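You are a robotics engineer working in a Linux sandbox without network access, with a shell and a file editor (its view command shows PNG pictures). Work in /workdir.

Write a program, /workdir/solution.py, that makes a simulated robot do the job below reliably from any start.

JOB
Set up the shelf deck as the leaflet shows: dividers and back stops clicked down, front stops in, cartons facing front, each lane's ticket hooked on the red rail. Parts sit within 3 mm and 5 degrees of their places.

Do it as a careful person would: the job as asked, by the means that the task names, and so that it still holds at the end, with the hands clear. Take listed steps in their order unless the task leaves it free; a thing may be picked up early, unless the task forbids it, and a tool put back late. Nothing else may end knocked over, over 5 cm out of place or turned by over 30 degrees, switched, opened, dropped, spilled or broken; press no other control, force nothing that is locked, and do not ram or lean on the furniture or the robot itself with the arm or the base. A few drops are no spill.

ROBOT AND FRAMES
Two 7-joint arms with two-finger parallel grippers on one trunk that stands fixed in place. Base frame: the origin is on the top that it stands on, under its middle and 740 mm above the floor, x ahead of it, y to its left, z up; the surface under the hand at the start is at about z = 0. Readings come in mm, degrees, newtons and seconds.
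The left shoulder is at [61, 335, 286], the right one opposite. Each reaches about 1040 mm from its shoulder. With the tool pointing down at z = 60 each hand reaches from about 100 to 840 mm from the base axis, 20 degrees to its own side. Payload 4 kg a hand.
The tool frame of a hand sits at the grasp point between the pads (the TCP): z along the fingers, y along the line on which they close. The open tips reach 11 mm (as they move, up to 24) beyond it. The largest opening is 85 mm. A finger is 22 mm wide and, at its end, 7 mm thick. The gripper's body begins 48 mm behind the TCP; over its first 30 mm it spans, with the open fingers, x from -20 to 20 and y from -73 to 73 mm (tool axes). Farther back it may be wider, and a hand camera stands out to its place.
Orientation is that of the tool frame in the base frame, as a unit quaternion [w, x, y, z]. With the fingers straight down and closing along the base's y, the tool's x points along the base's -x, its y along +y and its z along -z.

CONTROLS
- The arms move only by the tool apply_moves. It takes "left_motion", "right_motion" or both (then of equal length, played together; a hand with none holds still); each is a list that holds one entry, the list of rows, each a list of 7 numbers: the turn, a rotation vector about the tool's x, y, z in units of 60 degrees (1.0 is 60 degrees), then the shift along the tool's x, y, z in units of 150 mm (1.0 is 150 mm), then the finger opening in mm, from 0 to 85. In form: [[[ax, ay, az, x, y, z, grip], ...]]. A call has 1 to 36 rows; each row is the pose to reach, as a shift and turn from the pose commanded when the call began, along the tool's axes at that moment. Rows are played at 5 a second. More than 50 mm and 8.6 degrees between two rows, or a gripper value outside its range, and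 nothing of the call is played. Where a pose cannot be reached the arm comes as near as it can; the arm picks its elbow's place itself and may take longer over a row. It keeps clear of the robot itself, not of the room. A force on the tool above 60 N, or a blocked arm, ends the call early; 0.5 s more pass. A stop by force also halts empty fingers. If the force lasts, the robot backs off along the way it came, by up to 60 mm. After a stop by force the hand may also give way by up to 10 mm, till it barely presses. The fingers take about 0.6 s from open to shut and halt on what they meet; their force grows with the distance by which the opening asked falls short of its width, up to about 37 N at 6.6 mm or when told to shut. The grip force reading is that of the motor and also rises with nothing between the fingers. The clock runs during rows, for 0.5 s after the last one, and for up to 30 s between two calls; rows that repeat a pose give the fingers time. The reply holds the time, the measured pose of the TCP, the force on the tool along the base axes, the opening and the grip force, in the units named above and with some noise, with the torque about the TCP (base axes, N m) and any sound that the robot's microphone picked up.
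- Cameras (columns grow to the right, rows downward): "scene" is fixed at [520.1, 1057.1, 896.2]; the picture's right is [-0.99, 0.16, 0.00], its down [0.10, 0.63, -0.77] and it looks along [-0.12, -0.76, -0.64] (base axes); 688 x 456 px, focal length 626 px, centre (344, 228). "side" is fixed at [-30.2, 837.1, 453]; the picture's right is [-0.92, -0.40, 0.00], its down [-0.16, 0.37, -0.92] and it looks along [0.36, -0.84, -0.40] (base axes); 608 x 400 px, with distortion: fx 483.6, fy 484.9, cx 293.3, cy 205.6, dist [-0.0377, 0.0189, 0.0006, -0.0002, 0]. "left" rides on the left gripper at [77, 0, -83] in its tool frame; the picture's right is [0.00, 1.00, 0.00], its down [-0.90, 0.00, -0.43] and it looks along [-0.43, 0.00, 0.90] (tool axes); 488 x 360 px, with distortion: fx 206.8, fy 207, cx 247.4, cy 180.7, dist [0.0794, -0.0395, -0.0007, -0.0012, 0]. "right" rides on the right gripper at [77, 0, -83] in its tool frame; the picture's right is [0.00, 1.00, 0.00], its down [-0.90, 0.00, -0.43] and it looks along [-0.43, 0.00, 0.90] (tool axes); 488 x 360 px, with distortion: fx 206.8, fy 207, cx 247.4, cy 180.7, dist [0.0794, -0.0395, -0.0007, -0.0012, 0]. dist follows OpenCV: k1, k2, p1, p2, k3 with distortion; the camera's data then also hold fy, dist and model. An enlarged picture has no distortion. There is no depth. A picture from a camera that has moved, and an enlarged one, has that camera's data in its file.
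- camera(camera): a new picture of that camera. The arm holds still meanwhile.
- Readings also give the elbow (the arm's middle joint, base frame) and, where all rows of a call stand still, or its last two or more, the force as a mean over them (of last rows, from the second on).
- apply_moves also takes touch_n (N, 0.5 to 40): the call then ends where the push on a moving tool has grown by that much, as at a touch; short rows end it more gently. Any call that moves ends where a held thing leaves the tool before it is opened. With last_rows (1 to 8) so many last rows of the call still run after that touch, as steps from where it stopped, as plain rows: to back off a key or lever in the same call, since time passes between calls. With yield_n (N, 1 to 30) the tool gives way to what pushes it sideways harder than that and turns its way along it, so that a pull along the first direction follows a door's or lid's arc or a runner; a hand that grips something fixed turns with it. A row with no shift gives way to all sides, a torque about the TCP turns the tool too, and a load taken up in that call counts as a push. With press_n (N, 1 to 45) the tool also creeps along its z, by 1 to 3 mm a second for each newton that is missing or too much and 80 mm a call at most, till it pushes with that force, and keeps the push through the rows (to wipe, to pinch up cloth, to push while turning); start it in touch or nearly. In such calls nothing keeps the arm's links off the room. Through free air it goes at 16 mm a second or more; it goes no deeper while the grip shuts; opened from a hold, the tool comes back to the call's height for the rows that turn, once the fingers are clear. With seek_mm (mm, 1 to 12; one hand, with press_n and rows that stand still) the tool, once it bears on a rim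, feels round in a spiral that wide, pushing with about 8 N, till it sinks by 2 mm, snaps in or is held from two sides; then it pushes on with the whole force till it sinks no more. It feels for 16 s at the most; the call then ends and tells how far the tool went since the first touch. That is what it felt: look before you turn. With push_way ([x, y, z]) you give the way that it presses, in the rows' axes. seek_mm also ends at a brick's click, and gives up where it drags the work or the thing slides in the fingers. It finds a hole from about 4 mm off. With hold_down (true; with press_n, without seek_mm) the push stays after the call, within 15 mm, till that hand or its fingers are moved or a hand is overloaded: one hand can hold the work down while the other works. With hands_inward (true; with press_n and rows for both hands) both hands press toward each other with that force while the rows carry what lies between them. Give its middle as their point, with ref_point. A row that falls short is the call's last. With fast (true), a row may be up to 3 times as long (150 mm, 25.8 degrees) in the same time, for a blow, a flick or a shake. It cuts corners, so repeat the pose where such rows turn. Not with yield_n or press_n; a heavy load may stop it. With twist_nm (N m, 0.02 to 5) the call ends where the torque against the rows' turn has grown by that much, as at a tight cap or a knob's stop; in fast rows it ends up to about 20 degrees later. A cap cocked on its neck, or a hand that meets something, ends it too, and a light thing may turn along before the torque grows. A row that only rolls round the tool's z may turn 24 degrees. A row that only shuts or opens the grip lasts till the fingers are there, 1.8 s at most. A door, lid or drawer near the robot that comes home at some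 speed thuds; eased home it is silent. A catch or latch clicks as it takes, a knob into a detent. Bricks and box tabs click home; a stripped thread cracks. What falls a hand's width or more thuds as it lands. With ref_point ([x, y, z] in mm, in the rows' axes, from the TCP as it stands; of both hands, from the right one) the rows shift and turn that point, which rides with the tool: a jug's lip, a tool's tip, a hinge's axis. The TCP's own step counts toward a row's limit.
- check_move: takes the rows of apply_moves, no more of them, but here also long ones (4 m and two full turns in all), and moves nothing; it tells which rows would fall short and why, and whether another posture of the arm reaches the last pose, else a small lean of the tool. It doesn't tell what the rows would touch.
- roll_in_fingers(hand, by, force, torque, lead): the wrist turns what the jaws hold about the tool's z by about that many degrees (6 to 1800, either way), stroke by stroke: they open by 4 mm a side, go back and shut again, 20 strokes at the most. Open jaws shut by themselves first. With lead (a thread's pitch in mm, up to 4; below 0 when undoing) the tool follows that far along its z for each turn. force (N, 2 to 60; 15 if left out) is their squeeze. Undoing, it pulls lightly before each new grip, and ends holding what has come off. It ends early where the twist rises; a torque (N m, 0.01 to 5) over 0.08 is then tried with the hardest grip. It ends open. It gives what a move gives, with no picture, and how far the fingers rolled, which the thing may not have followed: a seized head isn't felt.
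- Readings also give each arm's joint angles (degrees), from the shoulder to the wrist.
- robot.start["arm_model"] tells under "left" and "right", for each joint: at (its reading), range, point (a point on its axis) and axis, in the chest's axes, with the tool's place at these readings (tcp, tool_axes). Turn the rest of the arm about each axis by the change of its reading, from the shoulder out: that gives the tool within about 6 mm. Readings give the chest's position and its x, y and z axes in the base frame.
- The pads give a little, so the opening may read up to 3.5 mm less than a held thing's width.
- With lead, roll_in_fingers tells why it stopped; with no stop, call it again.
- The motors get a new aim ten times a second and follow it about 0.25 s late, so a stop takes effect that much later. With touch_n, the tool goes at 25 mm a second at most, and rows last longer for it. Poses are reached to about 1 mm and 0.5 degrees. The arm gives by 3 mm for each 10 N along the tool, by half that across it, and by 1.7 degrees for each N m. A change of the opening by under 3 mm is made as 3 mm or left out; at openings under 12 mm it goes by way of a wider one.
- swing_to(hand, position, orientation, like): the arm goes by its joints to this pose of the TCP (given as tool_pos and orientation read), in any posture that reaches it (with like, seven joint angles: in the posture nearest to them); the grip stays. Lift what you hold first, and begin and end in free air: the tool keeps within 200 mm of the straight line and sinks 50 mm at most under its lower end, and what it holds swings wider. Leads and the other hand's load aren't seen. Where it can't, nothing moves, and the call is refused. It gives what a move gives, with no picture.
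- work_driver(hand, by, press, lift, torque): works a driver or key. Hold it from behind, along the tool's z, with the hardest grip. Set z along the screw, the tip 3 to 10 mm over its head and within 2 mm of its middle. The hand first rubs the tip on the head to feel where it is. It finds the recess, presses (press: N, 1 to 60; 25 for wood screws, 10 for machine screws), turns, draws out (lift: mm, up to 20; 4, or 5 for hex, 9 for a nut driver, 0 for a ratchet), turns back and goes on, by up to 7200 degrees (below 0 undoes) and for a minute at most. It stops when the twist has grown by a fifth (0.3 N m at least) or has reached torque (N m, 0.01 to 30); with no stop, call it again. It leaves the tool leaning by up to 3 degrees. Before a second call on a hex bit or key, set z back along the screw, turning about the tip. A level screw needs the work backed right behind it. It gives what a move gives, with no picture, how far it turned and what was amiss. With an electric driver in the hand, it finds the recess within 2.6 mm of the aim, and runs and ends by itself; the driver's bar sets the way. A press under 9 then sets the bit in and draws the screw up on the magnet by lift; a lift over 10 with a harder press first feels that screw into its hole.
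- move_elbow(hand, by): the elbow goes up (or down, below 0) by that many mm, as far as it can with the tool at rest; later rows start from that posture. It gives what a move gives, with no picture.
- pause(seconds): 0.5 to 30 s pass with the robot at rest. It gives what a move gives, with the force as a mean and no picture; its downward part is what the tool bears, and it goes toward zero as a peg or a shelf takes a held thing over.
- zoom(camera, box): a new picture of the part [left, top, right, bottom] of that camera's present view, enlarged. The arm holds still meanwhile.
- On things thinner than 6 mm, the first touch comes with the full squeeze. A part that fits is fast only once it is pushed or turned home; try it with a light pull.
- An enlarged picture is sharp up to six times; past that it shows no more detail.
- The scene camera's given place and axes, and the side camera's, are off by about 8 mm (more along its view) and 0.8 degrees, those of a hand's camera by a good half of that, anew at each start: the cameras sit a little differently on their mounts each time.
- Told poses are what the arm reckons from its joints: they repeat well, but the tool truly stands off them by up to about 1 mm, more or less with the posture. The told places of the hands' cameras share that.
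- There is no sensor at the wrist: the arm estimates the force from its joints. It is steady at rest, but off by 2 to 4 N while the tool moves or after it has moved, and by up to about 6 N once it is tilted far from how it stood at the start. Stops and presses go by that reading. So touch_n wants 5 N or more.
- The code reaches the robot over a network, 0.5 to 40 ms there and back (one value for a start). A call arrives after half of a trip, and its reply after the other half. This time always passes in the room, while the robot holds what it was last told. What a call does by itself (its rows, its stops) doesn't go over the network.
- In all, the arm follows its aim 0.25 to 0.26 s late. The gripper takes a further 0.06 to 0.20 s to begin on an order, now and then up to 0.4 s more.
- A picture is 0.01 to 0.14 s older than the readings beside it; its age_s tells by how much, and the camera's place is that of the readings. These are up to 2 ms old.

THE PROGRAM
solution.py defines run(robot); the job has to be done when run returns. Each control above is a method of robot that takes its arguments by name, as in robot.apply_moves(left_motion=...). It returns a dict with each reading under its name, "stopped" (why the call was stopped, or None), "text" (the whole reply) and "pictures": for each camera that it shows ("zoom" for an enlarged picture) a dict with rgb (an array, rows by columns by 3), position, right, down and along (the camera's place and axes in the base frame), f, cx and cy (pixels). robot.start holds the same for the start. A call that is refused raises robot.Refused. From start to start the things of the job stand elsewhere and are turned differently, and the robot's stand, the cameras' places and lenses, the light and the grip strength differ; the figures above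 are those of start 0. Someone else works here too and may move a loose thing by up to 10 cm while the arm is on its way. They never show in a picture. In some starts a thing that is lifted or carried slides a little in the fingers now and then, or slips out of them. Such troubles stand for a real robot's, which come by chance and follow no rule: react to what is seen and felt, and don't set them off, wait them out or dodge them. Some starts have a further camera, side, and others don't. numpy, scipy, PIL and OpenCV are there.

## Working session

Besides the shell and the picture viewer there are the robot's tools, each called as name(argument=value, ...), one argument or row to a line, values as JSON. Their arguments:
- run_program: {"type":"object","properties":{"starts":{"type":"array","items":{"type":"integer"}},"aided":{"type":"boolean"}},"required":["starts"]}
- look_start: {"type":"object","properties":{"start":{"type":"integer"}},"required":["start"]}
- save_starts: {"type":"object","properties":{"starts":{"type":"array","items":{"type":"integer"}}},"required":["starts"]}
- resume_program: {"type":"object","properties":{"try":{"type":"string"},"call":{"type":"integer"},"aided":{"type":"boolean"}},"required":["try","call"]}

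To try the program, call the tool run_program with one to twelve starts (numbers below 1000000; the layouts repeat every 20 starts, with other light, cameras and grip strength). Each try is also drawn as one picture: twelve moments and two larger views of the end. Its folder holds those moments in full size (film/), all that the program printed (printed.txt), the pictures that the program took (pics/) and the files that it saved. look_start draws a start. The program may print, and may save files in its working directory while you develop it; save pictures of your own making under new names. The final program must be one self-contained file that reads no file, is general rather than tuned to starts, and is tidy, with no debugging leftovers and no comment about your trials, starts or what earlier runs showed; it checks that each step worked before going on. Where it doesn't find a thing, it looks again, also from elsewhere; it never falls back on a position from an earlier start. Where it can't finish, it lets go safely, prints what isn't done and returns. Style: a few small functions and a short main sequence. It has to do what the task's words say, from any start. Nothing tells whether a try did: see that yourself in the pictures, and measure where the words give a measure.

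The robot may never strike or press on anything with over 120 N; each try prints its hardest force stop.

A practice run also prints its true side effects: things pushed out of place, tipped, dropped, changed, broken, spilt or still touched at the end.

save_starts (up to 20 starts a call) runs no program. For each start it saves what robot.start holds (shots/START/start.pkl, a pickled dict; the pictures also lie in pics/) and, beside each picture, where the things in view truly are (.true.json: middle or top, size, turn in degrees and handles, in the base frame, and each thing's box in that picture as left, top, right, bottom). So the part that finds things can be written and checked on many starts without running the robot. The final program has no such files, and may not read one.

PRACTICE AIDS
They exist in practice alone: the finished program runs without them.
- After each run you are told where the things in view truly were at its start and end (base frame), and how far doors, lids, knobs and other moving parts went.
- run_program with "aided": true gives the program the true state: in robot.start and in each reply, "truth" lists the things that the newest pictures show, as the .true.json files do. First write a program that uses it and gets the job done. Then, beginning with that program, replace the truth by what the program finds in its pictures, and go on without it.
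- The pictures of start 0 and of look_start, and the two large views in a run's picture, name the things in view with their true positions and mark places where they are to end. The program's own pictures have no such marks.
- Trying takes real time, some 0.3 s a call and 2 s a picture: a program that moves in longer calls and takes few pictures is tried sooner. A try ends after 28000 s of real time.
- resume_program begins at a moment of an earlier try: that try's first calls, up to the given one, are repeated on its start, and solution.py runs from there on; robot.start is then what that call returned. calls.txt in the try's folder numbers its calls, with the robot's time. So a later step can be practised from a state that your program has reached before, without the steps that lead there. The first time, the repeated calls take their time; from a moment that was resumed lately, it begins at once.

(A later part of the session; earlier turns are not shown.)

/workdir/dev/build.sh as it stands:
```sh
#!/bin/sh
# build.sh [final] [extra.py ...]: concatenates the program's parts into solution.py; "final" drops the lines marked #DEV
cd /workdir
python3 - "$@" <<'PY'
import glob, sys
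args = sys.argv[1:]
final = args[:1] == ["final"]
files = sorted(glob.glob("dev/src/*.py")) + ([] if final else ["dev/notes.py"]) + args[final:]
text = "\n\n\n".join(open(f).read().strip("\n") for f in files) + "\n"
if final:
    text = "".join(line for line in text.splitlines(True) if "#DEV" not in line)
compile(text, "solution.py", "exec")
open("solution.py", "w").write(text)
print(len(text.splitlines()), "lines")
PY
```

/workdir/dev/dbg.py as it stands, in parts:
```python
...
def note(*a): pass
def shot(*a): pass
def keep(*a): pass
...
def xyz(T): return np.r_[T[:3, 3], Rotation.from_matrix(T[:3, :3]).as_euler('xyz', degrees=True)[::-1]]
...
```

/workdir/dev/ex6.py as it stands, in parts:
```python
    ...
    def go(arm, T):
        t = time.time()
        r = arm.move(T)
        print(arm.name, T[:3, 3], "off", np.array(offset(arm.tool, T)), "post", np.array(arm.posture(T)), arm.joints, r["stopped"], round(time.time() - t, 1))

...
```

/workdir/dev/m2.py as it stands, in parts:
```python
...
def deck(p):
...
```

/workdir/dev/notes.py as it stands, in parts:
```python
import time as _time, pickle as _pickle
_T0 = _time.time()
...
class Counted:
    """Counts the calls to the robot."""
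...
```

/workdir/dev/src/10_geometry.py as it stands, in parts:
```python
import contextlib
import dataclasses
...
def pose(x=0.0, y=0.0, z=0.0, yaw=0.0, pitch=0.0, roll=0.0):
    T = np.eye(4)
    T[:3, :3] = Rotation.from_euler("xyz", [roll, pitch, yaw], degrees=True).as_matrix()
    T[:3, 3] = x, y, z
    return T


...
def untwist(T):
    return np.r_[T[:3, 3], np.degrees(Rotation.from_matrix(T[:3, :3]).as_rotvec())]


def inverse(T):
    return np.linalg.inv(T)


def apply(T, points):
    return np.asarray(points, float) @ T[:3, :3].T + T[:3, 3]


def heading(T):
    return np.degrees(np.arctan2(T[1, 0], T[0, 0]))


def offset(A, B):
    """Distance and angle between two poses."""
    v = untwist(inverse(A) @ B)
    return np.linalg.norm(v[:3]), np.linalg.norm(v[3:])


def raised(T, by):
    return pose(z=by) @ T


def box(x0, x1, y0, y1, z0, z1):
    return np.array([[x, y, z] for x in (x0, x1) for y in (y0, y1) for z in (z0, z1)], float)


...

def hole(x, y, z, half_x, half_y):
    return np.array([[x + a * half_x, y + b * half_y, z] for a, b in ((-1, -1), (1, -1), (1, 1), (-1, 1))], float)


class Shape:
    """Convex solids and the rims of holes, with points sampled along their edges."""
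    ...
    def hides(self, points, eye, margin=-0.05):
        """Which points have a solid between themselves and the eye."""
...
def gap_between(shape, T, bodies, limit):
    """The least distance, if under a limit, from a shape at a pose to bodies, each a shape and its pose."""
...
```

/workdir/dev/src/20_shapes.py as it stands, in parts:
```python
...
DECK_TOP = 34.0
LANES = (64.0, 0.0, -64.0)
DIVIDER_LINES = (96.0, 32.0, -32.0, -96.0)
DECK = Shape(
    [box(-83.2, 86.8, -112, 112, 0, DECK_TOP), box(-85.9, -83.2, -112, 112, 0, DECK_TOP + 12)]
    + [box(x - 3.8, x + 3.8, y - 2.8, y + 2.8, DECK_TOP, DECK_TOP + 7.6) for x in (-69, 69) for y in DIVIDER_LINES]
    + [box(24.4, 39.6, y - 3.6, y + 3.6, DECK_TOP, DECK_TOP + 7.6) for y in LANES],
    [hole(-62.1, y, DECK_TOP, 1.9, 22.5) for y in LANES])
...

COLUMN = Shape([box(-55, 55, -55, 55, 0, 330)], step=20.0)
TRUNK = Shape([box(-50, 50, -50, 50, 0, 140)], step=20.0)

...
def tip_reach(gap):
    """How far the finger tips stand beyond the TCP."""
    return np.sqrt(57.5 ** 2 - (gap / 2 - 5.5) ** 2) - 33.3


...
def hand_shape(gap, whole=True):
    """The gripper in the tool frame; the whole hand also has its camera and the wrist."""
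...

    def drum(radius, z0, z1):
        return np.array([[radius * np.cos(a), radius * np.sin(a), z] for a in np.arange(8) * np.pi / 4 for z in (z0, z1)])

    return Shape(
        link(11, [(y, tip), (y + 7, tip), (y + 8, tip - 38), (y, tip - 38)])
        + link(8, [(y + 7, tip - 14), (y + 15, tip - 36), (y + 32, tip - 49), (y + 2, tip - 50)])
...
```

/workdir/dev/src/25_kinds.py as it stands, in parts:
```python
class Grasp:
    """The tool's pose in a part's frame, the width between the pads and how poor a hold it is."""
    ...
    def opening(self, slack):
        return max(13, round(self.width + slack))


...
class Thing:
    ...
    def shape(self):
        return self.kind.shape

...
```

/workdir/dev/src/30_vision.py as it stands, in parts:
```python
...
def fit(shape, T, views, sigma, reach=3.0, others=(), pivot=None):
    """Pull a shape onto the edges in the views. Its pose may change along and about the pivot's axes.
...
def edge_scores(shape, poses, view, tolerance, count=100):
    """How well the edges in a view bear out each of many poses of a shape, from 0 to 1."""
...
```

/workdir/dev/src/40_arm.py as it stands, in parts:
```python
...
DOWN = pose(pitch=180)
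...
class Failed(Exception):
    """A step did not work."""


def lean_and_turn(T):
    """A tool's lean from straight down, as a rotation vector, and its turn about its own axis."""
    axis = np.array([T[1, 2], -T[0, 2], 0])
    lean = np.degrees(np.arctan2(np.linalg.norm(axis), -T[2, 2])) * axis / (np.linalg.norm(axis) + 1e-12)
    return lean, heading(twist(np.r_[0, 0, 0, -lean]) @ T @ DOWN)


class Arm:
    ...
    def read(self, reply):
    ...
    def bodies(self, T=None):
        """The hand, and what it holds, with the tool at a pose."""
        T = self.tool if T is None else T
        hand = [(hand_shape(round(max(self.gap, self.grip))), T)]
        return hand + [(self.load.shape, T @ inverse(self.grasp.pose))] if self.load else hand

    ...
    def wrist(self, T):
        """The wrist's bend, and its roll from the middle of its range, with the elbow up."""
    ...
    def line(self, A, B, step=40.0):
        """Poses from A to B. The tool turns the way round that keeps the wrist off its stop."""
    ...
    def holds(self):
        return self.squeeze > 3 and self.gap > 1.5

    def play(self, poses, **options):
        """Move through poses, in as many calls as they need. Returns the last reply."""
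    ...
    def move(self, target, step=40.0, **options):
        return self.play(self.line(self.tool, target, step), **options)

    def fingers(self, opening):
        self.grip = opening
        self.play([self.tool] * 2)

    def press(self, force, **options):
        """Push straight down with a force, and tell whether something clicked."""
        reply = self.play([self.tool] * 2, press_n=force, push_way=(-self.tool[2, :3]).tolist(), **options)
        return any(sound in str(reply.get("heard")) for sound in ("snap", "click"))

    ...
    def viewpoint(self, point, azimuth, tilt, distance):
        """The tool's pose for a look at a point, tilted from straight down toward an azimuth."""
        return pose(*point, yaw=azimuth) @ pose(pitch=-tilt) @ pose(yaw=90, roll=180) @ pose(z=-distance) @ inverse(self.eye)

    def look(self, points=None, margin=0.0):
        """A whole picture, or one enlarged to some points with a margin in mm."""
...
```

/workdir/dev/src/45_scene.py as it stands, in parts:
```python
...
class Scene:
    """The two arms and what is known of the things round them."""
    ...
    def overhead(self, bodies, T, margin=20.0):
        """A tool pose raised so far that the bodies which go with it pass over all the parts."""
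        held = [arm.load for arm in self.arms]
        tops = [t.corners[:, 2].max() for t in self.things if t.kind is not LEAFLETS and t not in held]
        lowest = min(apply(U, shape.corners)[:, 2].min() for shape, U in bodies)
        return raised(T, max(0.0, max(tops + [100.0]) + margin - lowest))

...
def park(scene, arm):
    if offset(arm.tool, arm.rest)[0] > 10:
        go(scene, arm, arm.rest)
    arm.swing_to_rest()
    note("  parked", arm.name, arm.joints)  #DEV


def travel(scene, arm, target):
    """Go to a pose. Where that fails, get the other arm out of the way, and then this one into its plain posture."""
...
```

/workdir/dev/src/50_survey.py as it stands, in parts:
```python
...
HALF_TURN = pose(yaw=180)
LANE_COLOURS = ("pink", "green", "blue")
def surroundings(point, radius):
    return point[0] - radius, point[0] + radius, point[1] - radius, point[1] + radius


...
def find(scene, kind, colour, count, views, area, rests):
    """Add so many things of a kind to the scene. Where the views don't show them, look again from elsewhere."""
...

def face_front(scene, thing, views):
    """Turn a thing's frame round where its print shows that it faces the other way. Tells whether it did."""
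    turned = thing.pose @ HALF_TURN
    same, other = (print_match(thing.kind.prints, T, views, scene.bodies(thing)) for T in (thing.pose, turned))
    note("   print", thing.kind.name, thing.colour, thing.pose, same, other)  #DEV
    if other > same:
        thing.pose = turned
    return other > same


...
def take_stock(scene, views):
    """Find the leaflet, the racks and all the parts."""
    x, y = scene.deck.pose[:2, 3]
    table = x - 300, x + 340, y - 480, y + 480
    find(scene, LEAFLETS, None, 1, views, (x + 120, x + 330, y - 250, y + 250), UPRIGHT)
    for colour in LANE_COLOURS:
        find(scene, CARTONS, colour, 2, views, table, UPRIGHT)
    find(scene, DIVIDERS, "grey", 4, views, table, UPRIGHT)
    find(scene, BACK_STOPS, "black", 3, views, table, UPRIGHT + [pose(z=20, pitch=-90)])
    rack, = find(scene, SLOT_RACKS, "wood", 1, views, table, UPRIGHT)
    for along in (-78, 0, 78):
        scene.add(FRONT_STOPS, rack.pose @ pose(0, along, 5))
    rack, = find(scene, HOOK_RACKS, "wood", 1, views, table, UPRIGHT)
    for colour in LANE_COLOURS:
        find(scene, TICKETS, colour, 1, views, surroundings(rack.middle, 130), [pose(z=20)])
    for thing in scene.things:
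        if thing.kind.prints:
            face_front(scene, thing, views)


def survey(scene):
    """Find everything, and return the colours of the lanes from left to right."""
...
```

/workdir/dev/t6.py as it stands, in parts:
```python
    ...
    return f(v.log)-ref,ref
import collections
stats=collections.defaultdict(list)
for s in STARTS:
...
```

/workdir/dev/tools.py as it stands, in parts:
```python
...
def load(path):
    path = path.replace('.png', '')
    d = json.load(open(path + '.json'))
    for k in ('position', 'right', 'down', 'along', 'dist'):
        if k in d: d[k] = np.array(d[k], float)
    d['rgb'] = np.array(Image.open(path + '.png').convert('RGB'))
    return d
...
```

```bash
cd /workdir
python3 - <<'E'
p='dev/src/50_survey.py'; s=open(p).read()
s=s.replace('''    for colour in LANE_COLOURS:
        find(scene, TICKETS, colour, 1, views, surroundings(rack.middle, 130), [pose(z=20)])
''','''    tickets = [find(scene, TICKETS, c, 1, views, surroundings(rack.middle, 130), [pose(z=20)])[0] for c in LANE_COLOURS]
    rack.pose = pose(*np.mean([t.middle for t in tickets], axis=0)[:2], yaw=heading(tickets[0].pose))
''')
open(p,'w').write(s)
p='dev/notes.py'; s=open(p).read()
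s=s.replace("import time as _time, pickle as _pickle","import time as _time, pickle as _pickle, warnings as _warnings\n_warnings.filterwarnings('ignore', 'Gimbal')")
open(p,'w').write(s)
E
cat > dev/src/60_plan.py <<'E'
# ---------------------------------------------------------------- choosing a grasp

PICK_SLACK, PUT_SLACK = 10, 5
Plan = collections.namedtuple("Plan", "part arm grasp final_grasp goal")


def cheapest(options, surcharge):
    """Of (cost, option) pairs, the pair that is cheapest with a surcharge which is dear to work out."""
    best = np.inf, None
    for cost, option in sorted(options, key=lambda pair: pair[0]):
        if cost < best[0] and cost + (extra := surcharge(option)) < best[0]:
            best = cost + extra, option
    return best


def crowding(scene, part, grasp, T, slack):
    """How tight it is for the opened hand round a part at a pose; endless where it would touch something."""
    tool, hand = T @ grasp.pose, hand_shape(grasp.opening(slack))
    floor = min(apply(tool, shape.corners)[:, 2].min() for shape in (hand, hand_shape(round(grasp.width))))
    if floor < 0.4 or gap_between(hand, tool, [(part.shape, T)], 1) < 1:
        return np.inf
    gap = 12.0
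    for rise in (0, 30):
        gap = gap_between(hand, raised(tool, rise), scene.bodies(part) + scene.posts, gap)
    return 8 * (1 - gap / 12) ** 2 + 2 * (floor < 3) if gap > 1.2 else np.inf


def within_reach(arm, grasps, T):
    """The grasps by which an arm can take a part at a pose, or bring it there, each with its cost."""
    costs = {}
    for grasp in grasps:
        tool = T @ grasp.pose
        lean = np.degrees(np.arccos(np.clip(-tool[2, 2], -1, 1)))
        if lean < 62:
            costs[grasp] = grasp.cost / 2 + (lean / 25) ** 2 + (arm.strain(tool) + arm.strain(raised(tool, 110))) / 2
    return {grasp: cost for grasp, cost in costs.items() if cost < np.inf}


def meeting(scene, giver, grasp, next_grasp):
    """The cost and the part's pose for passing it from one hand to the other."""
    hands = [(hand_shape(g.opening(2 * PICK_SLACK)), g.pose) for g in (grasp, next_grasp)]
    if gap_between(*hands[0], hands[1:], 14) < 14:
        return np.inf, None
    a, b = grasp.pose[:3, 2], next_grasp.pose[:3, 2]
    level = np.eye(4)
    level[:3, :3] = Rotation.align_vectors([[0, giver.side, 0], [0, 0, -1]], [b - a, a + b + 0.01], [np.inf, 1])[0].as_matrix()
    level[:3, 3] = -level[:3, :3] @ (grasp.pose[:3, 3] + next_grasp.pose[:3, 3]) / 2
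    options = []
    for yaw, pitch, roll in itertools.product((-30, 0, 30), (-50, -25, 0, 25), (-15, 0, 15)):
        T = pose(scene.deck.pose[0, 3] + 40, 0, 270, yaw, pitch, roll) @ level
        strain = giver.strain(T @ grasp.pose) + giver.other.strain(T @ next_grasp.pose)
        options.append((strain + (yaw ** 2 + pitch ** 2 + roll ** 2) / 40 ** 2, T))
    return min(options, key=lambda option: option[0])


def plan(scene, parts, goals):
    """Choose a part, an arm, a grasp and one of the (cost, pose) goals; and a change of hands where that is needed."""
    grasps = parts[0].kind.grasps
    holder = next((arm for arm in scene.arms if arm.load), None)
    if holder:
        picks = {(holder.load, holder): {holder.grasp: 0.0}}
    else:
        picks = {(part, arm): within_reach(arm, grasps, part.pose) for part in parts for arm in scene.arms}
    puts = {(k, arm): within_reach(arm, [arm.grasp] if arm.load else grasps, goal)
            for k, (_, goal) in enumerate(goals) for arm in scene.arms}
    at_pick = functools.cache(lambda part, grasp: 0 if holder else crowding(scene, part, grasp, part.pose, PICK_SLACK))
    at_put = functools.cache(lambda part, grasp, k: crowding(scene, part, grasp, goals[k][1], PUT_SLACK))

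    def surcharge(p):
        cost = at_pick(p.part, p.grasp)
        if cost < np.inf:
            cost += at_put(p.part, p.final_grasp, p.goal)
        if cost < np.inf and p.final_grasp is not p.grasp:
            cost += meeting(scene, p.arm, p.grasp, p.final_grasp)[0]
        return cost

    total, best = cheapest([(cost + puts[k, arm][grasp] + goals[k][0], Plan(part, arm, grasp, grasp, k))
                            for (part, arm), costs in picks.items() for grasp, cost in costs.items()
                            for k in range(len(goals)) if grasp in puts[k, arm]], surcharge)
    if total > 22:
        passes = [(18 + cost + later + goals[k][0], Plan(part, arm, grasp, final, k))
                  for (part, arm), costs in picks.items() for grasp, cost in costs.items()
                  for k in range(len(goals)) for final, later in puts[k, arm.other].items()
                  if grasp.pose[:3, 2] @ final.pose[:3, 2] < 0.2 and 18 + cost + later < min(total, 36)]
        total, best = min((total, best), cheapest(passes, surcharge), key=lambda pair: pair[0])
    if not best:
        raise Failed(f"there is no way to bring the {parts[0].kind.name} to its place")
    note("plan", best.part.kind.name, best.part.colour, best.part.pose, best.arm.name, "total", total, "w", best.grasp.width, "pick", best.part.pose @ best.grasp.pose @ DOWN, "put", goals[best.goal][1] @ best.final_grasp.pose @ DOWN, "HANDOVER" * (best.grasp is not best.final_grasp), "crowd", at_pick(best.part, best.grasp), at_put(best.part, best.final_grasp, best.goal))  #DEV
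    return best._replace(goal=goals[best.goal][1])
E
cat > dev/src/70_handle.py <<'E'
# ---------------------------------------------------------------- handling the parts

def anchored(scene, view):
    """A view whose camera is set right by the deck in it, which takes out the arm's own error."""
    T, quality = fit(DECK, scene.deck.pose, [view], (0.6, 0.6, 0.4, 0.05, 0.05, 0.1), 1.5, scene.bodies(scene.deck))
    note("   anchor", view.arm.name, quality, T[:3, 3] - scene.deck.pose[:3, 3])  #DEV
    if quality > 0.3:
        view.shift = scene.deck.pose @ inverse(T)
    return view


def watch(scene, arm, part):
    """Bring a free hand's camera to where it sees much of a part; tell whether it is there."""
    points, hindrances = apply(part.pose, part.shape.points), scene.bodies(part) + arm.other.bodies()

    def sight(T):
        camera = T @ arm.eye
        seen = ~np.any([s.hides(apply(inverse(U), points), apply(inverse(U), camera[:3, 3])) for s, U in hindrances], axis=0)
        q = apply(inverse(camera), points[seen])
        uv = q[:, :2] / np.maximum(q[:, 2:], 1)
        uv = uv[(np.abs(uv) < 0.5).all(1)]
        return cv2.contourArea(cv2.convexHull(uv.astype(np.float32))) * len(uv) / len(points) if len(uv) > 2 else 0

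    spots = [arm.viewpoint(part.middle, azimuth, 58, 290) for azimuth in range(0, 360, 20)]
    options = [(sight(T) / (1 + 0.2 * arm.strain(T)), T) for T in spots if arm.strain(T) < 4]
    present = sight(arm.tool)
    for merit, T in sorted(options, key=lambda option: -option[0])[:5]:
        if present > 0.55 * merit:
            break
        hand = hand_shape(85), T
        if gap_between(*hand, scene.bodies(), 25) >= 25 and gap_between(*hand, arm.other.bodies(), 60) >= 60 and go(scene, arm, T):
            return True
    return present > 0


def close_views(scene, arm, part, around):
    """Enlarged views of a part and of some points near it, by the hand at work and by the other."""
    arms = [arm] + [arm.other] * watch(scene, arm.other, part)
    return [a.look(np.vstack([part.corners, around]), 12) for a in arms]


def measure_hold(scene, arm, views):
    """Find how a part really sits between the fingers."""
    part, others = arm.load, scene.bodies(arm.load)
    pivot = arm.tool @ pose(z=tip_reach(arm.grasp.width) - 10)
    sigma = (2, 0.8, 2, 0.6, 4, 0.6)
    slides = np.array([pivot @ pose(x, 0, z, pitch=turn) @ inverse(pivot) @ part.pose
                       for x in range(-12, 13, 2) for z in range(-6, 19, 2) for turn in range(-30, 31, 3)])
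    likeliest = slides[sum(edge_scores(part.shape, slides, view, 2) for view in views).argmax()]
    fits = [fit(part.shape, T, views, sigma, 2.5, others, pivot) for T in (part.pose, likeliest)]
    T, quality = fits[fits[1][1] > fits[0][1] + 0.06]
    note("  hold", [(q, untwist(inverse(pivot) @ U @ inverse(part.pose) @ pivot)) for U, q in fits])  #DEV
    shot("hold " + part.kind.name, views, [(part.shape, T), (DECK, scene.deck.pose)])  #DEV
    if quality > 0.3:
        part.pose = T
    if part.kind.prints:
        face_front(scene, part, views, 0.2)
    arm.grasp = Grasp(inverse(part.pose) @ arm.tool, arm.grasp.width)


def grip(arm, part, width):
    """Close on a part, gently if it is soft."""
    arm.fingers(width - 2.5 if part.kind.soft else 0)
    if not arm.holds():
        arm.play([arm.tool] * 2)
    note("  grip", arm.gap, arm.squeeze, arm.force)  #DEV
    if not arm.holds() or abs(arm.gap - width) > 3.5:
        arm.fingers(min(85, max(arm.gap, width) + PICK_SLACK))
        raise Failed(f"the {arm.name} hand missed the {part.kind.name}")
    held = inverse(arm.tool) @ part.pose
    arm.load, arm.grasp = part, Grasp(inverse(held), width)


def release(arm, slack):
    opening, arm.load = arm.grasp.opening(slack), None
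    arm.fingers(opening)


def pick(scene, arm, part, grasp):
    """Look at a part once more from above, and take it."""
    arm.grip = 85
    tool = part.pose @ grasp.pose
    travel(scene, arm, scene.overhead([(hand_shape(grasp.opening(PICK_SLACK)), tool)], tool))
    view = arm.look(part.corners, 25)
    T, quality = fit(part.shape, part.pose, [view], (3, 3, 0.3, 0.2, 0.2, 3), 3.5, scene.bodies(part), pose(*part.middle))
    note("  seen", quality, T[:3, 3] - part.pose[:3, 3], offset(T, part.pose)[1])  #DEV
    shot("pick " + part.kind.name, [view, arm.look()], [(part.shape, T)])  #DEV
    if quality < 0.35:
        raise Missing(part)
    part.pose = T
    arm.grip, tool = grasp.opening(PICK_SLACK), T @ grasp.pose
    arm.play([raised(tool, arm.tool[2, 3] - tool[2, 3])] * 3 + arm.line(arm.tool, raised(tool, 12), 30))
    arm.move(tool, 6)
    note("  at", untwist(inverse(tool) @ arm.tool))  #DEV
    grip(arm, part, grasp.width)
    above = arm.grasp.pose
    arm.play(arm.line(arm.tool, raised(arm.tool, 24), 8))


def hand_over(scene, giver, grasp):
    """Pass the part in one hand to the other, which takes it by another grasp."""
    taker, part = giver.other, giver.load
    travel(scene, giver, meeting(scene, giver, giver.grasp, grasp)[1] @ giver.grasp.pose)
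    taker.grip = 85
    if not go(scene, taker, part.pose @ grasp.pose @ pose(z=-70)):
        raise Failed(f"the hands cannot meet to pass the {part.kind.name}")
    measure_hold(scene, giver, [arm.look(part.corners, 15) for arm in (giver, taker)])
    taker.grip, tool = grasp.opening(2 * PICK_SLACK), part.pose @ grasp.pose
    taker.play(taker.line(taker.tool, tool @ pose(z=-70)) * 2 + taker.line(tool @ pose(z=-70), tool, 15))
    note("  taker at", untwist(inverse(tool) @ taker.tool))  #DEV
    grip(taker, part, grasp.width)
    release(giver, 2 * PICK_SLACK)
    giver.move(giver.tool @ pose(z=-70), 20)
    giver.grip = 85
    park(scene, giver)


def height_over(arm, goal):
    return arm.load.pose[2, 3] - goal[2, 3]


def push_home(arm, goal):
    """From just over its place, lower a part by touch, feel for the hole if it lands on the rim, and click it down."""
    kind = arm.load.kind
    arm.move(raised(goal, -1.5) @ arm.grasp.pose, 4, touch_n=7)
    note("  touch", height_over(arm, goal), (arm.load.pose[:3, 3] - goal[:3, 3])[:2], arm.force)  #DEV
    clicked = False
    if height_over(arm, goal) > 3.5 and not kind.soft:
        clicked = arm.press(12, seek_mm=3)
        note("  SOUGHT", height_over(arm, goal), (arm.load.pose[:3, 3] - goal[:3, 3])[:2], arm.force)  #DEV
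        arm.press(2)
    if height_over(arm, goal) > 3.5:
        raise Failed(f"the {kind.name} does not go in")
    if kind.clicks:
        for force in (22, 34, 45):
            clicked = clicked or arm.press(force)
        note("  pressed", clicked, height_over(arm, goal), arm.force)  #DEV
        arm.press(2)
        if not clicked:
            raise Failed(f"the {kind.name} does not click")


def put(scene, arm, goal):
    """Line the held part up over its place, seat it and let go."""
    part, kind = arm.load, arm.load.kind
    hover = goal @ pose(-3 * kind.soft, 0, kind.hover)
    travel(scene, arm, hover @ arm.grasp.pose)
    views = close_views(scene, arm, part, apply(goal, kind.shape.corners))
    measure_hold(scene, arm, [anchored(scene, view) for view in views])
    if offset(part.pose, hover)[1] > 40 or crowding(scene, part, arm.grasp, goal, PUT_SLACK) == np.inf:
        raise Failed(f"the {kind.name} sits awkwardly in the hand")
    gate = raised(goal, kind.entry + 5) @ arm.grasp.pose
    hover = hover @ arm.grasp.pose
    arm.play(arm.line(arm.tool, hover) * 1 + arm.line(hover, gate, 12), **({"touch_n": 7} if kind.soft else {}))
    note("  gate", untwist(inverse(gate) @ arm.tool))  #DEV
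    push_home(arm, goal)
    release(arm, PUT_SLACK)
    arm.move(scene.overhead(arm.bodies(), arm.tool), 25)


def sits(scene, arm, part, seat):
    """Look whether a part sits at a place on the deck."""
    arm.fingers(85)
    part.pose = seat
    views = [anchored(scene, view) for view in close_views(scene, arm, part, part.corners)]
    part.pose, quality = fit(part.shape, seat, views, (2, 2, 2, 2, 2, 2), 3, scene.bodies(part), seat @ pose(*part.shape.middle))
    distance, angle = offset(*(T @ pose(*part.shape.middle) for T in (seat, part.pose)))
    note("  sits", quality, untwist(inverse(seat) @ part.pose), distance, angle)  #DEV
    shot("sits " + part.kind.name, views, [(part.shape, part.pose), (DECK, scene.deck.pose)])  #DEV
    if quality < 0.3:
        raise Missing(part)
    return distance < 2.7 and angle < 4.5
E
cat > dev/src/90_main.py <<'E'
# ---------------------------------------------------------------- the job

def steps(lanes):
    """The leaflet's steps in their order: a kind of part, its colour if that matters, and its place on the deck."""
    outer_first = [(lanes[k], LANES[k]) for k in (0, 2, 1)]
    return ([(DIVIDERS, None, pose(0, y, DECK_TOP)) for y in DIVIDER_LINES]
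            + [(BACK_STOPS, None, pose(32, y, DECK_TOP)) for y in LANES]
            + [(FRONT_STOPS, None, pose(-62.1, y, DECK_TOP - 10)) for y in LANES]
            + [(CARTONS, colour, pose(x, y, DECK_TOP)) for x in (-6.5, -42) for colour, y in outer_first]
            + [(TICKETS, colour, pose(-84.5, y, DECK_TOP - 10)) for colour, y in outer_first])


def install(scene, kind, colour, seat):
    """Bring a part to its seat."""
    parts = [t for t in scene.things if t.kind is kind and t.seat is None and colour in (None, t.colour)]
    goals = [(0, seat)] + kind.two_sided * [(0, seat @ HALF_TURN)] + kind.soft * [(6, raised(seat, 13))]
    part, arm, grasp, final_grasp, goal = plan(scene, parts, goals)
    pick(scene, arm, part, grasp)
    if final_grasp is not grasp:
        hand_over(scene, arm, final_grasp)
        arm = arm.other
    put(scene, arm, goal)
    if not sits(scene, arm, part, raised(goal, seat[2, 3] - goal[2, 3])):
        note("NOT SEATED")
    part.seat = part.pose


def run(robot):
    robot = Counted(robot)  #DEV
    scene = Scene(robot)
    try:
        scene.lanes = survey(scene)
        for kind, colour, place in steps(scene.lanes):
            keep(scene)  #DEV
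            install(scene, kind, colour, scene.deck.pose @ place)
    except Failed as trouble:
        note("FAILED", trouble)  #DEV
        print("Not done:", trouble)
        return
    for arm in scene.arms:
        park(scene, arm)
E
python3 - <<'E'
p='dev/src/10_geometry.py'; s=open(p).read()
s=s.replace("import contextlib","import collections\nimport contextlib")
open(p,'w').write(s)
p='dev/src/40_arm.py'; s=open(p).read()
s=s.replace('''    """A step did not work."""
''','''    """A step did not work."""


class Missing(Failed):
    """A thing is not where it was thought to be."""

    def __init__(self, thing):
        super().__init__(f"a {thing.kind.name} is not where it was")
        self.thing = thing
''')
open(p,'w').write(s)
p='dev/src/50_survey.py'; s=open(p).read()
s=s.replace("def face_front(scene, thing, views):","def face_front(scene, thing, views, margin=0.0):").replace("    if other > same:\n        thing.pose = turned\n    return other > same\n","    if other > same + margin:\n        thing.pose = turned\n").replace(" Tells whether it did.","")
open(p,'w').write(s)
E
cat > dev/t13.py <<'E'
"""offline planning through all steps on the survey runs"""
import sys; sys.path.insert(0,'dev')
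import dbg, warnings; warnings.filterwarnings('ignore')
from data import *
def show(v):
    if isinstance(v, np.ndarray) and v.shape == (4, 4): v = xyz(v)
    if isinstance(v, (np.ndarray, tuple, list)): return "[" + " ".join(show(a) for a in v) + "]"
    return "%.0f" % v if isinstance(v, (float, np.floating)) and abs(v)>=10 else "%.1f" % v if isinstance(v, (float, np.floating)) else str(v)
def nt(*a):
    if a[0]=='plan': print(' '.join(show(v) for v in a[1:]),end=' ')
dbg.note=nt
KINDS={k.name:k for k in vars(dbg).values() if isinstance(k,Kind)}
def scene_of(s):
    cache=f'view/things_{s}.pkl'
    sc=Scene(NS(start=pickle.load(open(f'shots/{s}/start.pkl','rb'))))
    if not os.path.exists(cache):
        D,w,z=survey(s); sc.deck=sc.add(DECKS,D[0]); take_stock(sc,w['left'][:6]+w['right'])
        pickle.dump([(t.kind.name,t.colour,t.pose) for t in sc.things],open(cache,'wb')); sc.things=[]
    for n,c,T in pickle.load(open(cache,'rb')): sc.add(KINDS[n],T,c)
    sc.deck=sc.things[0]
    return sc
if __name__=='__main__':
  for s in map(int,sys.argv[1:]):
    sc=scene_of(s); print('==',s)
    for kind,colour,place in steps(LANE_COLOURS):
        seat=sc.deck.pose@place; t=time.time()
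        parts = [t for t in sc.things if t.kind is kind and t.seat is None and colour in (None, t.colour)]
        goals = [(0, seat)] + kind.two_sided * [(0, seat @ HALF_TURN)] + kind.soft * [(6, raised(seat, 13))]
        try: part=plan(sc,parts,goals).part
        except Failed as e: print(e,end=' '); part=parts[0]
        part.pose=part.seat=seat; print('%.1fs'%(time.time()-t))
E
python3 dev/t13.py 0 7
```

```text
== 0
divider grey [310 345 0.0 -0.1 0.0 0.0] left total 0.3 w 3 pick [313 345 59 180 -10 0.0] put [356 166 93 180 -10 -0.0]  crowd 0.0 0.0 0.1s
divider grey [267 406 -0.0 -17 0.0 0.0] left total 0.7 w 3 pick [269 406 59 163 -10 0.0] put [355 102 93 180 -10 -0.0]  crowd 0.0 0.0 0.1s
divider grey [230 237 0.0 164 0.0 0.0] left total 1.2 w 3 pick [232 236 59 164 -10 0.0] put [355 38 93 180 -10 -0.0]  crowd 0.0 0.0 0.0s
divider grey [223 304 0.0 177 0.0 0.0] left total 1.5 w 3 pick [227 304 58 177 -20 0.0] put [357 -26 92 180 -20 -0.0]  crowd 0.0 0.0 0.0s
back stop black [426 225 0.0 -1.4 0.0 0.0] left total 0.0 w 4 pick [408 226 76 89 0.0 0.0] put [367 134 110 90 -0.0 0.0]  crowd 0.0 0.0 0.1s
back stop black [390 290 0.0 22 0.0 0.0] left total 0.0 w 4 pick [374 284 76 112 0.0 0.0] put [367 70 110 90 -0.0 0.0]  crowd 0.0 0.0 0.0s
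back stop black [420 379 20 0.0 -90 -143] left total 20 w 9 pick [423 382 48 127 0.0 -0.0] put [367 3.3 110 -90 10 -0.0] HANDOVER crowd 0.0 0.0 0.3s
front stop None [304 -169 5.0 -166 0.0 0.0] right total 1.7 w 3 pick [304 -169 57 -76 0.0 0.0] put [291 134 76 -90 0.0 -0.0]  crowd 0.0 1.1 0.1s
front stop None [343 -320 5.0 -166 0.0 0.0] right total 1.5 w 3 pick [343 -320 57 104 -0.0 0.0] put [291 70 76 -90 0.0 -0.0]  crowd 0.0 1.1 0.1s
front stop None [323 -245 5.0 -166 0.0 0.0] right total 1.6 w 3 pick [323 -245 57 -76 0.0 0.0] put [291 5.7 76 -90 0.0 -0.0]  crowd 0.0 1.1 0.1s
carton pink [538 -181 0.0 -0.4 0.0 0.0] right total 0.4 w 56 pick [538 -181 102 180 0.0 0.0] put [347 134 136 180 -0.0 -0.0]  crowd 0.0 0.1 0.2s
carton blue [415 -251 0.0 17 0.0 0.0] right total 0.1 w 56 pick [415 -251 102 -163 0.0 0.0] put [347 5.6 136 180 -0.0 -0.0]  crowd 0.0 0.1 0.1s
carton green [561 -274 0.0 -5.9 0.0 0.0] right total 0.7 w 34 pick [561 -274 105 -96 -0.0 0.0] put [347 70 139 -90 0.0 -0.0]  crowd 0.0 0.7 0.1s
carton pink [613 -150 0.0 23 0.0 0.0] right total 3.2 w 56 pick [611 -151 101 -157 10.0 0.0] put [309 134 135 180 10.0 -0.0]  crowd 0.4 2.2 0.1s
carton blue [499 -49 0.0 19 0.0 0.0] right total 1.1 w 56 pick [499 -49 102 -161 0.0 0.0] put [311 5.6 136 180 -0.0 -0.0]  crowd 0.0 1.1 0.1s
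carton green [431 -123 0.0 -7.2 0.0 0.0] right total 13 w 56 pick [431 -123 108 173 0.0 0.0] put [311 70 155 180 -0.0 -0.0]  crowd 0.0 5.4 0.3s
ticket pink [200 -210 20 -13 0.0 0.0] left total 8.7 w 48 pick [193 -209 67 167 0.0 0.0] put [262 134 71 180 -0.0 -0.0]  crowd 2.0 5.4 0.1s
ticket blue [217 -134 20 -13 0.0 0.0] left total 7.4 w 48 pick [207 -132 67 167 10.0 0.0] put [259 5.7 71 180 10.0 -0.0]  crowd 2.0 4.7 0.1s
there is no way to bring the ticket to its place 0.1s
== 7
divider grey [318 527 0.0 18 0.0 0.0] left total 0.2 w 3 pick [318 527 59 -162 0.0 0.0] put [353 266 93 180 -0.0 0.1]  crowd 0.0 0.0 0.1s
divider grey [345 459 0.0 -3.1 0.0 0.0] left total 0.2 w 3 pick [345 459 59 177 0.0 0.0] put [353 202 93 180 -0.0 0.1]  crowd 0.0 0.0 0.1s
divider grey [320 355 0.0 -1.3 0.0 0.0] left total 0.3 w 3 pick [322 355 59 179 -10 0.0] put [355 138 93 180 -10 0.1]  crowd 0.0 0.0 0.0s
divider grey [299 398 0.0 180 0.0 0.0] left total 0.3 w 3 pick [301 398 59 180 -10 0.0] put [355 74 93 180 -10 0.1]  crowd 0.0 0.0 0.0s
back stop black [458 402 0.0 -6.9 0.0 0.0] left total 0.4 w 4 pick [440 402 76 83 -10.0 0.0] put [367 232 110 90 -9.9 0.0]  crowd 0.0 0.0 0.0s
back stop black [500 510 -0.0 7.3 0.0 0.0] left total 0.4 w 4 pick [483 506 76 97 -10.0 0.0] put [367 168 110 90 -9.9 0.0]  crowd 0.0 0.0 0.0s
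back stop black [464 327 -0.0 -31 0.0 0.0] left total 0.6 w 4 pick [447 335 76 59 -10.0 0.0] put [367 104 110 90 -9.9 0.0]  crowd 0.0 0.0 0.0s
front stop None [272 -35 5.0 170 0.0 0.0] left total 1.8 w 3 pick [272 -35 57 80 -0.0 0.0] put [291 234 76 90 0.1 0.0]  crowd 0.0 1.1 0.1s
front stop None [258 -112 5.0 170 0.0 0.0] left total 1.4 w 3 pick [258 -112 57 80 -0.0 0.0] put [291 170 76 90 0.1 0.0]  crowd 0.0 1.1 0.1s
front stop None [244 -188 5.0 170 0.0 0.0] left total 2.0 w 3 pick [244 -188 57 80 -0.0 0.0] put [291 106 76 90 0.1 0.0]  crowd 0.0 1.1 0.1s
carton pink [345 -116 0.0 -11 0.0 0.0] left total 0.2 w 56 pick [345 -116 102 169 0.0 0.0] put [347 234 136 180 -0.0 0.1]  crowd 0.0 0.1 0.1s
carton blue [433 10 0.0 0.0 0.0 0.0] left total 0.3 w 56 pick [433 10 102 -180 0.0 0.0] put [346 106 136 180 -0.0 0.1]  crowd 0.3 0.1 0.1s
carton green [375 1.0 0.0 14 0.0 0.0] left total 0.7 w 34 pick [375 1.0 105 104 0.0 0.0] put [347 170 139 90 0.1 0.0]  crowd 0.0 0.7 0.1s
carton pink [571 -105 0.0 -11 0.0 0.0] left total 4.8 w 56 pick [568 -104 107 169 10.0 0.0] put [308 234 141 180 10.0 0.1]  crowd 0.1 1.4 0.1s
carton blue [435 -74 0.0 0.1 0.0 0.0] left total 1.2 w 56 pick [435 -74 102 -180 0.0 0.0] put [311 106 136 180 -0.0 0.1]  crowd 0.0 1.1 0.1s
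carton green [452 -183 0.0 -15 0.0 0.0] right total 14 w 56 pick [452 -183 108 165 0.0 0.0] put [311 170 155 180 -0.0 0.1]  crowd 0.0 5.4 0.3s
ticket pink [127 12 20 4.5 0.0 0.0] right total 8.9 w 48 pick [120 11 67 -175 0.0 0.0] put [262 234 71 180 -0.0 0.1]  crowd 2.0 5.4 0.1s
ticket blue [122 90 20 4.1 0.0 0.0] right total 7.5 w 48 pick [112 89 67 -176 10.0 0.0] put [259 106 71 180 10.0 0.1]  crowd 2.0 4.7 0.1s
ticket green [133 -66 20 4.0 0.0 0.0] left total 8.0 w 48 pick [126 -66 67 -176 0.0 0.0] put [262 170 71 180 -0.0 0.1]  crowd 2.0 5.4 0.1s
```

```bash
cd /workdir
python3 - <<'E'
p='dev/src/20_shapes.py'; s=open(p).read()
s=s.replace('''    def drum(radius, z0, z1):
        return np.array([[radius * np.cos(a), radius * np.sin(a), z] for a in np.arange(8) * np.pi / 4 for z in (z0, z1)])

''','')
s=s.replace("Shape([box(-55, 55, -55, 55, 0, 330)], step=20.0)","Shape([drum(54, 0, 330)], step=20.0)").replace("Shape([box(-50, 50, -50, 50, 0, 140)], step=20.0)","Shape([drum(50, 0, 120)], step=20.0)")
open(p,'w').write(s)
p='dev/src/10_geometry.py'; s=open(p).read()
s=s.replace('''def hole(''','''def drum(radius, z0, z1):
    return np.array([[radius * np.cos(a), radius * np.sin(a), z] for a in np.arange(8) * np.pi / 4 for z in (z0, z1)])


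def hole(''')
open(p,'w').write(s)
p='dev/src/70_handle.py'; s=open(p).read()
s=s.replace("    above = arm.grasp.pose\n","")
open(p,'w').write(s)
E
python3 dev/t13.py 0 | tail -3; sh dev/build.sh
```

```text
ticket pink [200 -210 20 -13 0.0 0.0] left total 8.7 w 48 pick [193 -209 67 167 0.0 0.0] put [262 134 71 180 -0.0 -0.0]  crowd 2.0 5.4 0.1s
ticket blue [217 -134 20 -13 0.0 0.0] left total 7.4 w 48 pick [207 -132 67 167 10.0 0.0] put [259 5.7 71 180 10.0 -0.0]  crowd 2.0 4.7 0.1s
ticket green [182 -286 20 -13 0.0 0.0] left total 10 w 48 pick [175 -285 67 167 0.0 0.0] put [262 70 71 180 -0.0 -0.0]  crowd 2.0 5.4 0.1s
1345 lines
```

run_program(
  starts=[0],
)

```text
start 0: the program crashed; ended at 114 s after 76 calls; force stops 0; side effects: si divider2 is still touched; picture: runs/011_start0/film.png
truly, at the start (base frame, mm): front stop middle [304.0, -169.0, 28.0], turned -76.0 degrees; serum carton middle [538.0, -181.0, 50.0], turned -91.0 degrees; serum carton middle [613.0, -150.0, 50.0], turned -68.0 degrees; price ticket middle [199.0, -210.0, 39.0], turned -103.0 degrees; front stop middle [323.0, -244.0, 28.0], turned -76.0 degrees; serum carton middle [431.0, -123.0, 50.0], turned -97.0 degrees; serum carton middle [561.0, -275.0, 50.0], turned -96.0 degrees; price ticket middle [181.0, -286.0, 39.0], turned -103.0 degrees; front stop middle [343.0, -320.0, 28.0], turned -76.0 degrees; serum carton middle [415.0, -251.0, 50.0], turned -73.0 degrees; serum carton middle [498.0, -48.0, 50.0], turned -72.0 degrees; price ticket middle [217.0, -134.0, 39.0], turned -103.0 degrees; lane divider middle [229.0, 238.0, 29.0], turned -106.0 degrees; lane divider middle [223.0, 304.0, 29.0], turned -94.0 degrees; lane divider middle [310.0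, 345.0, 29.0], turned -90.0 degrees; lane divider middle [267.0, 406.0, 29.0], turned -107.0 degrees
truly, at the end (base frame, mm): front stop middle [304.0, -169.0, 28.0], turned -76.0 degrees; serum carton middle [538.0, -181.0, 50.0], turned -91.0 degrees; serum carton middle [613.0, -150.0, 50.0], turned -68.0 degrees; price ticket middle [199.0, -210.0, 39.0], turned -103.0 degrees; front stop middle [323.0, -244.0, 28.0], turned -76.0 degrees; serum carton middle [431.0, -123.0, 50.0], turned -97.0 degrees; serum carton middle [561.0, -275.0, 50.0], turned -96.0 degrees; price ticket middle [181.0, -286.0, 39.0], turned -103.0 degrees; front stop middle [343.0, -320.0, 28.0], turned -76.0 degrees; serum carton middle [415.0, -251.0, 50.0], turned -73.0 degrees; serum carton middle [498.0, -48.0, 50.0], turned -72.0 degrees; price ticket middle [217.0, -134.0, 39.0], turned -103.0 degrees; lane divider middle [229.0, 238.0, 29.0], turned -106.0 degrees; lane divider middle [223.0, 304.0, 29.0], turned -94.0 degrees; lane divider middle [352.0, 166.0, 90.0], turned -90.0 degrees; lane divider middle [267.0, 406.0, 29.0], turned -107.0 degrees
Traceback (most recent call last):
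  File "solution.py", line 1277, in run
    install(scene, kind, colour, scene.deck.pose @ place)
    ~~~~~~~^^^^^^^^^^^^^^^^^^^^^^^^^^^^^^^^^^^^^^^^^^^^^^
  File "solution.py", line 1264, in install
    put(scene, arm, goal)
    ~~~^^^^^^^^^^^^^^^^^^
  File "solution.py", line 1217, in put
    measure_hold(scene, arm, [anchored(scene, view) for view in views])
    ~~~~~~~~~~~~^^^^^^^^^^^^^^^^^^^^^^^^^^^^^^^^^^^^^^^^^^^^^^^^^^^^^^^
  File "solution.py", line 1120, in measure_hold
    T, quality = fits[fits[1][1] > fits[0][1] + 0.06]
                 ~~~~^^^^^^^^^^^^^^^^^^^^^^^^^^^^^^^^
TypeError: list indices must be integers or slices, not numpy.bool
```

```bash
cd /workdir; ls runs/011_start0; grep -v -E "option|print" runs/011_start0/log.txt | cut -c1-260
```

```text
calls.txt
film
film.png
log.txt
pics
printed.txt
s069_pickdivider.jpg
solution.py
state065.pkl
  14 c5    21.2   go left [330.0 120.0 300.0] 25 [0.67 0.00] [72.5 -141.2] [27.1 6.2 -11.8 101.5 1.30 72.4 140.7] 704.1
  15 c6    21.2 deck 0.85 [357.8 72.3 6.0 0.27 0.10 -0.36]
  16 c8    22.6   go left [337.6 122.2 300.0] 1 [0.98 0.12] [72.5 -142.4] [26.3 6.8 -11.3 100.9 1.30 72.5 141.8] 704.0
  19 c12   25.9   go left [418.0 42.6 220.0] 13 [0.51 0.16] [64.3 -50.4] [41.0 24.8 3.5 91.3 -1.60 64.1 52.7] 668.1
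  22 c16   29.3   go left [377.2 202.4 280.0] 13 [0.55 0.41] [68.2 23.3] [40.6 6.3 21.1 105.5 -2.40 68.3 -19.2] 704.1
  26 c20   32.6   go left [337.8 72.2 220.0] 13 [0.27 0.19] [59.2 133.6] [64.2 15.8 27.3 106.6 -8.4 59.7 -123.6] 689.7
  29 c24   35.1   go left [366.3 402.3 280.0] 9 [1.13 0.27] [68.5 57.7] [29.3 2.60 45.5 109.8 -2.20 68.5 -53.4] 705.9
  33 c27   40.0   go left [386.5 362.4 280.0] 21 [1.01 0.49] [68.3 -83.6] [28.0 4.8 36.5 107.7 -2.50 68.5 89.0] 705.1
  34 c28   40.0 mount left [-5.4 -5.5 3.5 0.11 0.45 0.28] [353.6 69.7 0.05 0.12 -0.02 -0.02] [0.17 0.13 0.13 0.18]
  37 c30   43.9   go left [340.0 400.0 330.0] 11 [0.67 0.28] [78.0 -13.3] [24.2 -4.1 36.3 105.6 2.40 77.9 11.6] 706.2
  38 c31   45.9   parked left [7.3 -3.3 20.5 105.3 1.00 77.7 13.1]
  40 c33   48.6   go right [424.2 -270.1 300.2] 10 [1.64 0.22] [73.1 -79.7] [12.3 9.4 4.0 97.6 -0.70 73.0 -78.2] 701.0
  43 c36   51.3   go right [413.6 39.9 220.1] 9 [0.70 0.15] [69.1 -136.3] [45.9 31.5 -0.50 80.1 0.40 68.6 -136.4] 645.0
  46 c40   54.6   go right [373.8 -60.2 280.1] 13 [0.94 0.33] [71.9 -40.6] [25.9 17.6 -19.6 91.8 6.2 71.9 -46.4] 688.0
  48 c44   56.1   go right [284.0 -170.4 300.1] 4 [2.04 0.47] [71.7 -15.9] [15.2 -3.4 -18.7 111.1 -1.30 71.8 -13.5] 706.0
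  50 c47   58.8   go right [504.0 -149.9 300.2] 10 [0.66 0.51] [79.5 67.2] [7.4 26.1 -23.5 76.2 10.4 80.0 59.1] 665.0
  53 c50   61.2   go right [333.5 69.7 220.0] 8 [1.03 0.53] [66.4 35.0] [39.0 30.5 -26.2 85.6 14.0 67.1 23.1] 649.9
  56 c54   64.1   go right [353.8 -60.2 280.1] 11 [0.85 0.47] [70.4 127.0] [6.9 20.1 -48.5 94.6 15.8 72.1 111.4] 683.0
  58 c58   66.0   go right [454.1 -230.0 300.2] 5 [1.08 0.23] [75.1 125.6] [-14.0 18.3 -38.0 90.0 11.5 75.8 114.8] 686.9
  59 c59   66.0 mount right [-1.63 3.5 -9.6 -0.19 -0.20 -0.15] [353.4 69.9 -0.02 0.04 -0.02 -0.03] [0.10 0.16 0.19 0.22]
  63 c61   71.4   go right [340.0 -400.0 330.0] 19 [0.85 0.43] [77.5 13.1] [-27.6 -2.50 -12.7 104.5 -0.50 77.6 15.2] 705.9
  64 c62   73.3   parked right [-1.70 -3.0 11.9 105.2 0.70 77.6 13.7]
  99 c64   98.2   go left [455.3 23.3 332.0] 26 [2.04 0.34] [69.7 -116.1] [37.6 19.2 -14.4 82.6 23.1 70.9 112.4] 683.9
  99 c65   98.2    panel 0 [[pink 682 16.0] [green 312 3.0] [blue 395 -13.0]]
  99 c65   98.2    panel -135 [[pink 820 19.0] [green 372 6.0] [blue 512 -12.0]]
  99 c65   98.2 plan divider grey [310.4 345.0 0.00 -179.7 0.00 0.00] left total 0.32 w 3 pick [312.5 345.0 58.9 -179.7 -10.0 0.00] put [355.4 165.9 92.8 -180.0 -10.0 0.03]  crowd 0.00 0.00
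 104 c67  104.5   go left [312.5 345.0 145.7] 27 [0.32 0.13] [49.4 -1.30] [15.3 14.9 22.2 126.4 -5.8 49.8 10.7] 691.9
 104 c68  104.5   seen 0.69 [-0.43 0.19 0.17] 0.46
 107 c71  107.6   at [-0.11 0.31 -0.15 -0.04 -0.03 -0.07]
 108 c72  109.1   grip 3.0 32.0 [0.40 -0.50 1.30]
 114 c75  114.0   go left [355.3 165.7 121.0] 13 [0.96 0.15] [49.6 21.9] [35.6 25.8 14.4 114.5 -13.2 50.5 -12.9] 663.9
 114 c76  114.0    anchor left 0.91 [0.15 0.05 0.15]
```

```bash
cd /workdir
sed -i 's/T, quality = fits\[fits\[1\]\[1\] > fits\[0\]\[1\] + 0.06\]/T, quality = fits[1] if fits[1][1] > fits[0][1] + 0.06 else fits[0]/' dev/src/70_handle.py
cat > dev/t14.py <<'E'
import sys; sys.path.insert(0,'dev')
from t13 import *
sc=scene_of(0); part=[t for t in sc.things if t.kind is DIVIDERS][0]
L,R=sc.arms; R.tool=R.rest; part.pose=sc.deck.pose@pose(0,96,62); L.tool=pose(355,166,121,180,-10)@DOWN; L.load=part; L.grasp=Grasp(inverse(part.pose)@L.tool,3); L.gap=3; L.grip=0
for az in range(0,360,20):
    T=R.viewpoint(part.middle,az,58,290); hand=hand_shape(85),T
    print(az,xyz(T@DOWN).round(),round(R.strain(T),1),R.wrist(T).round(),gap_between(*hand,sc.bodies(),25),gap_between(*hand,L.bodies(),60))
E
python3 dev/t14.py
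```

```text
0 [217. 166. 215.  -0. -32.   0.] 0.6 [65. 72.] 25 60
20 [225. 119. 215.  20. -32.   0.] 0.2 [46. 82.] 25 60
40 [249.  78. 215.  40. -32.   0.] 0.4 [ 27. 102.] 25 59.723387545207196
60 [285.  48. 215.  60. -32.   0.] inf [  12. -175.] 25 45.61477454450184
80 [330.  31. 215.  80. -32.   0.] 0.3 [  28. -100.] 25 40.09460368434917
100 [377.  31. 215. 100. -32.   0.] 0.0 [ 47. -81.] 25 40.57191066434874
120 [421.  48. 215. 120. -32.   0.] 0.0 [ 66. -71.] 25 32.88659426112886
140 [458.  78. 215. 140. -32.   0.] 0.1 [ 86. -64.] 25 15.7421070004917
160 [481. 119. 215. 160. -32.   0.] inf [114. -62.] 25 8.225156418519575
180 [490. 166. 215. 180. -32.   0.] inf [127. -51.] 25 20.08873662230318
200 [ 481.  212.  215. -160.  -32.    0.] inf [131. -35.] 25 8.15250380654247
220 [ 458.  253.  215. -140.  -32.    0.] inf [134. -17.] 25 15.023483845981701
240 [ 422.  284.  215. -120.  -32.    0.] inf [135.   1.] 25 32.292584539166086
260 [ 377.  300.  215. -100.  -32.    0.] inf [134.  18.] 25 40.64930720968043
280 [330. 300. 215. -80. -32.   0.] inf [131.  36.] 25 39.339066684987294
300 [285. 284. 215. -60. -32.   0.] inf [127.  52.] 25 44.91702789769542
320 [249. 253. 215. -40. -32.   0.] inf [111.  61.] 25 59.41455418180619
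340 [225. 212. 215. -20. -32.   0.] 1.2 [84. 64.] 25 60
```

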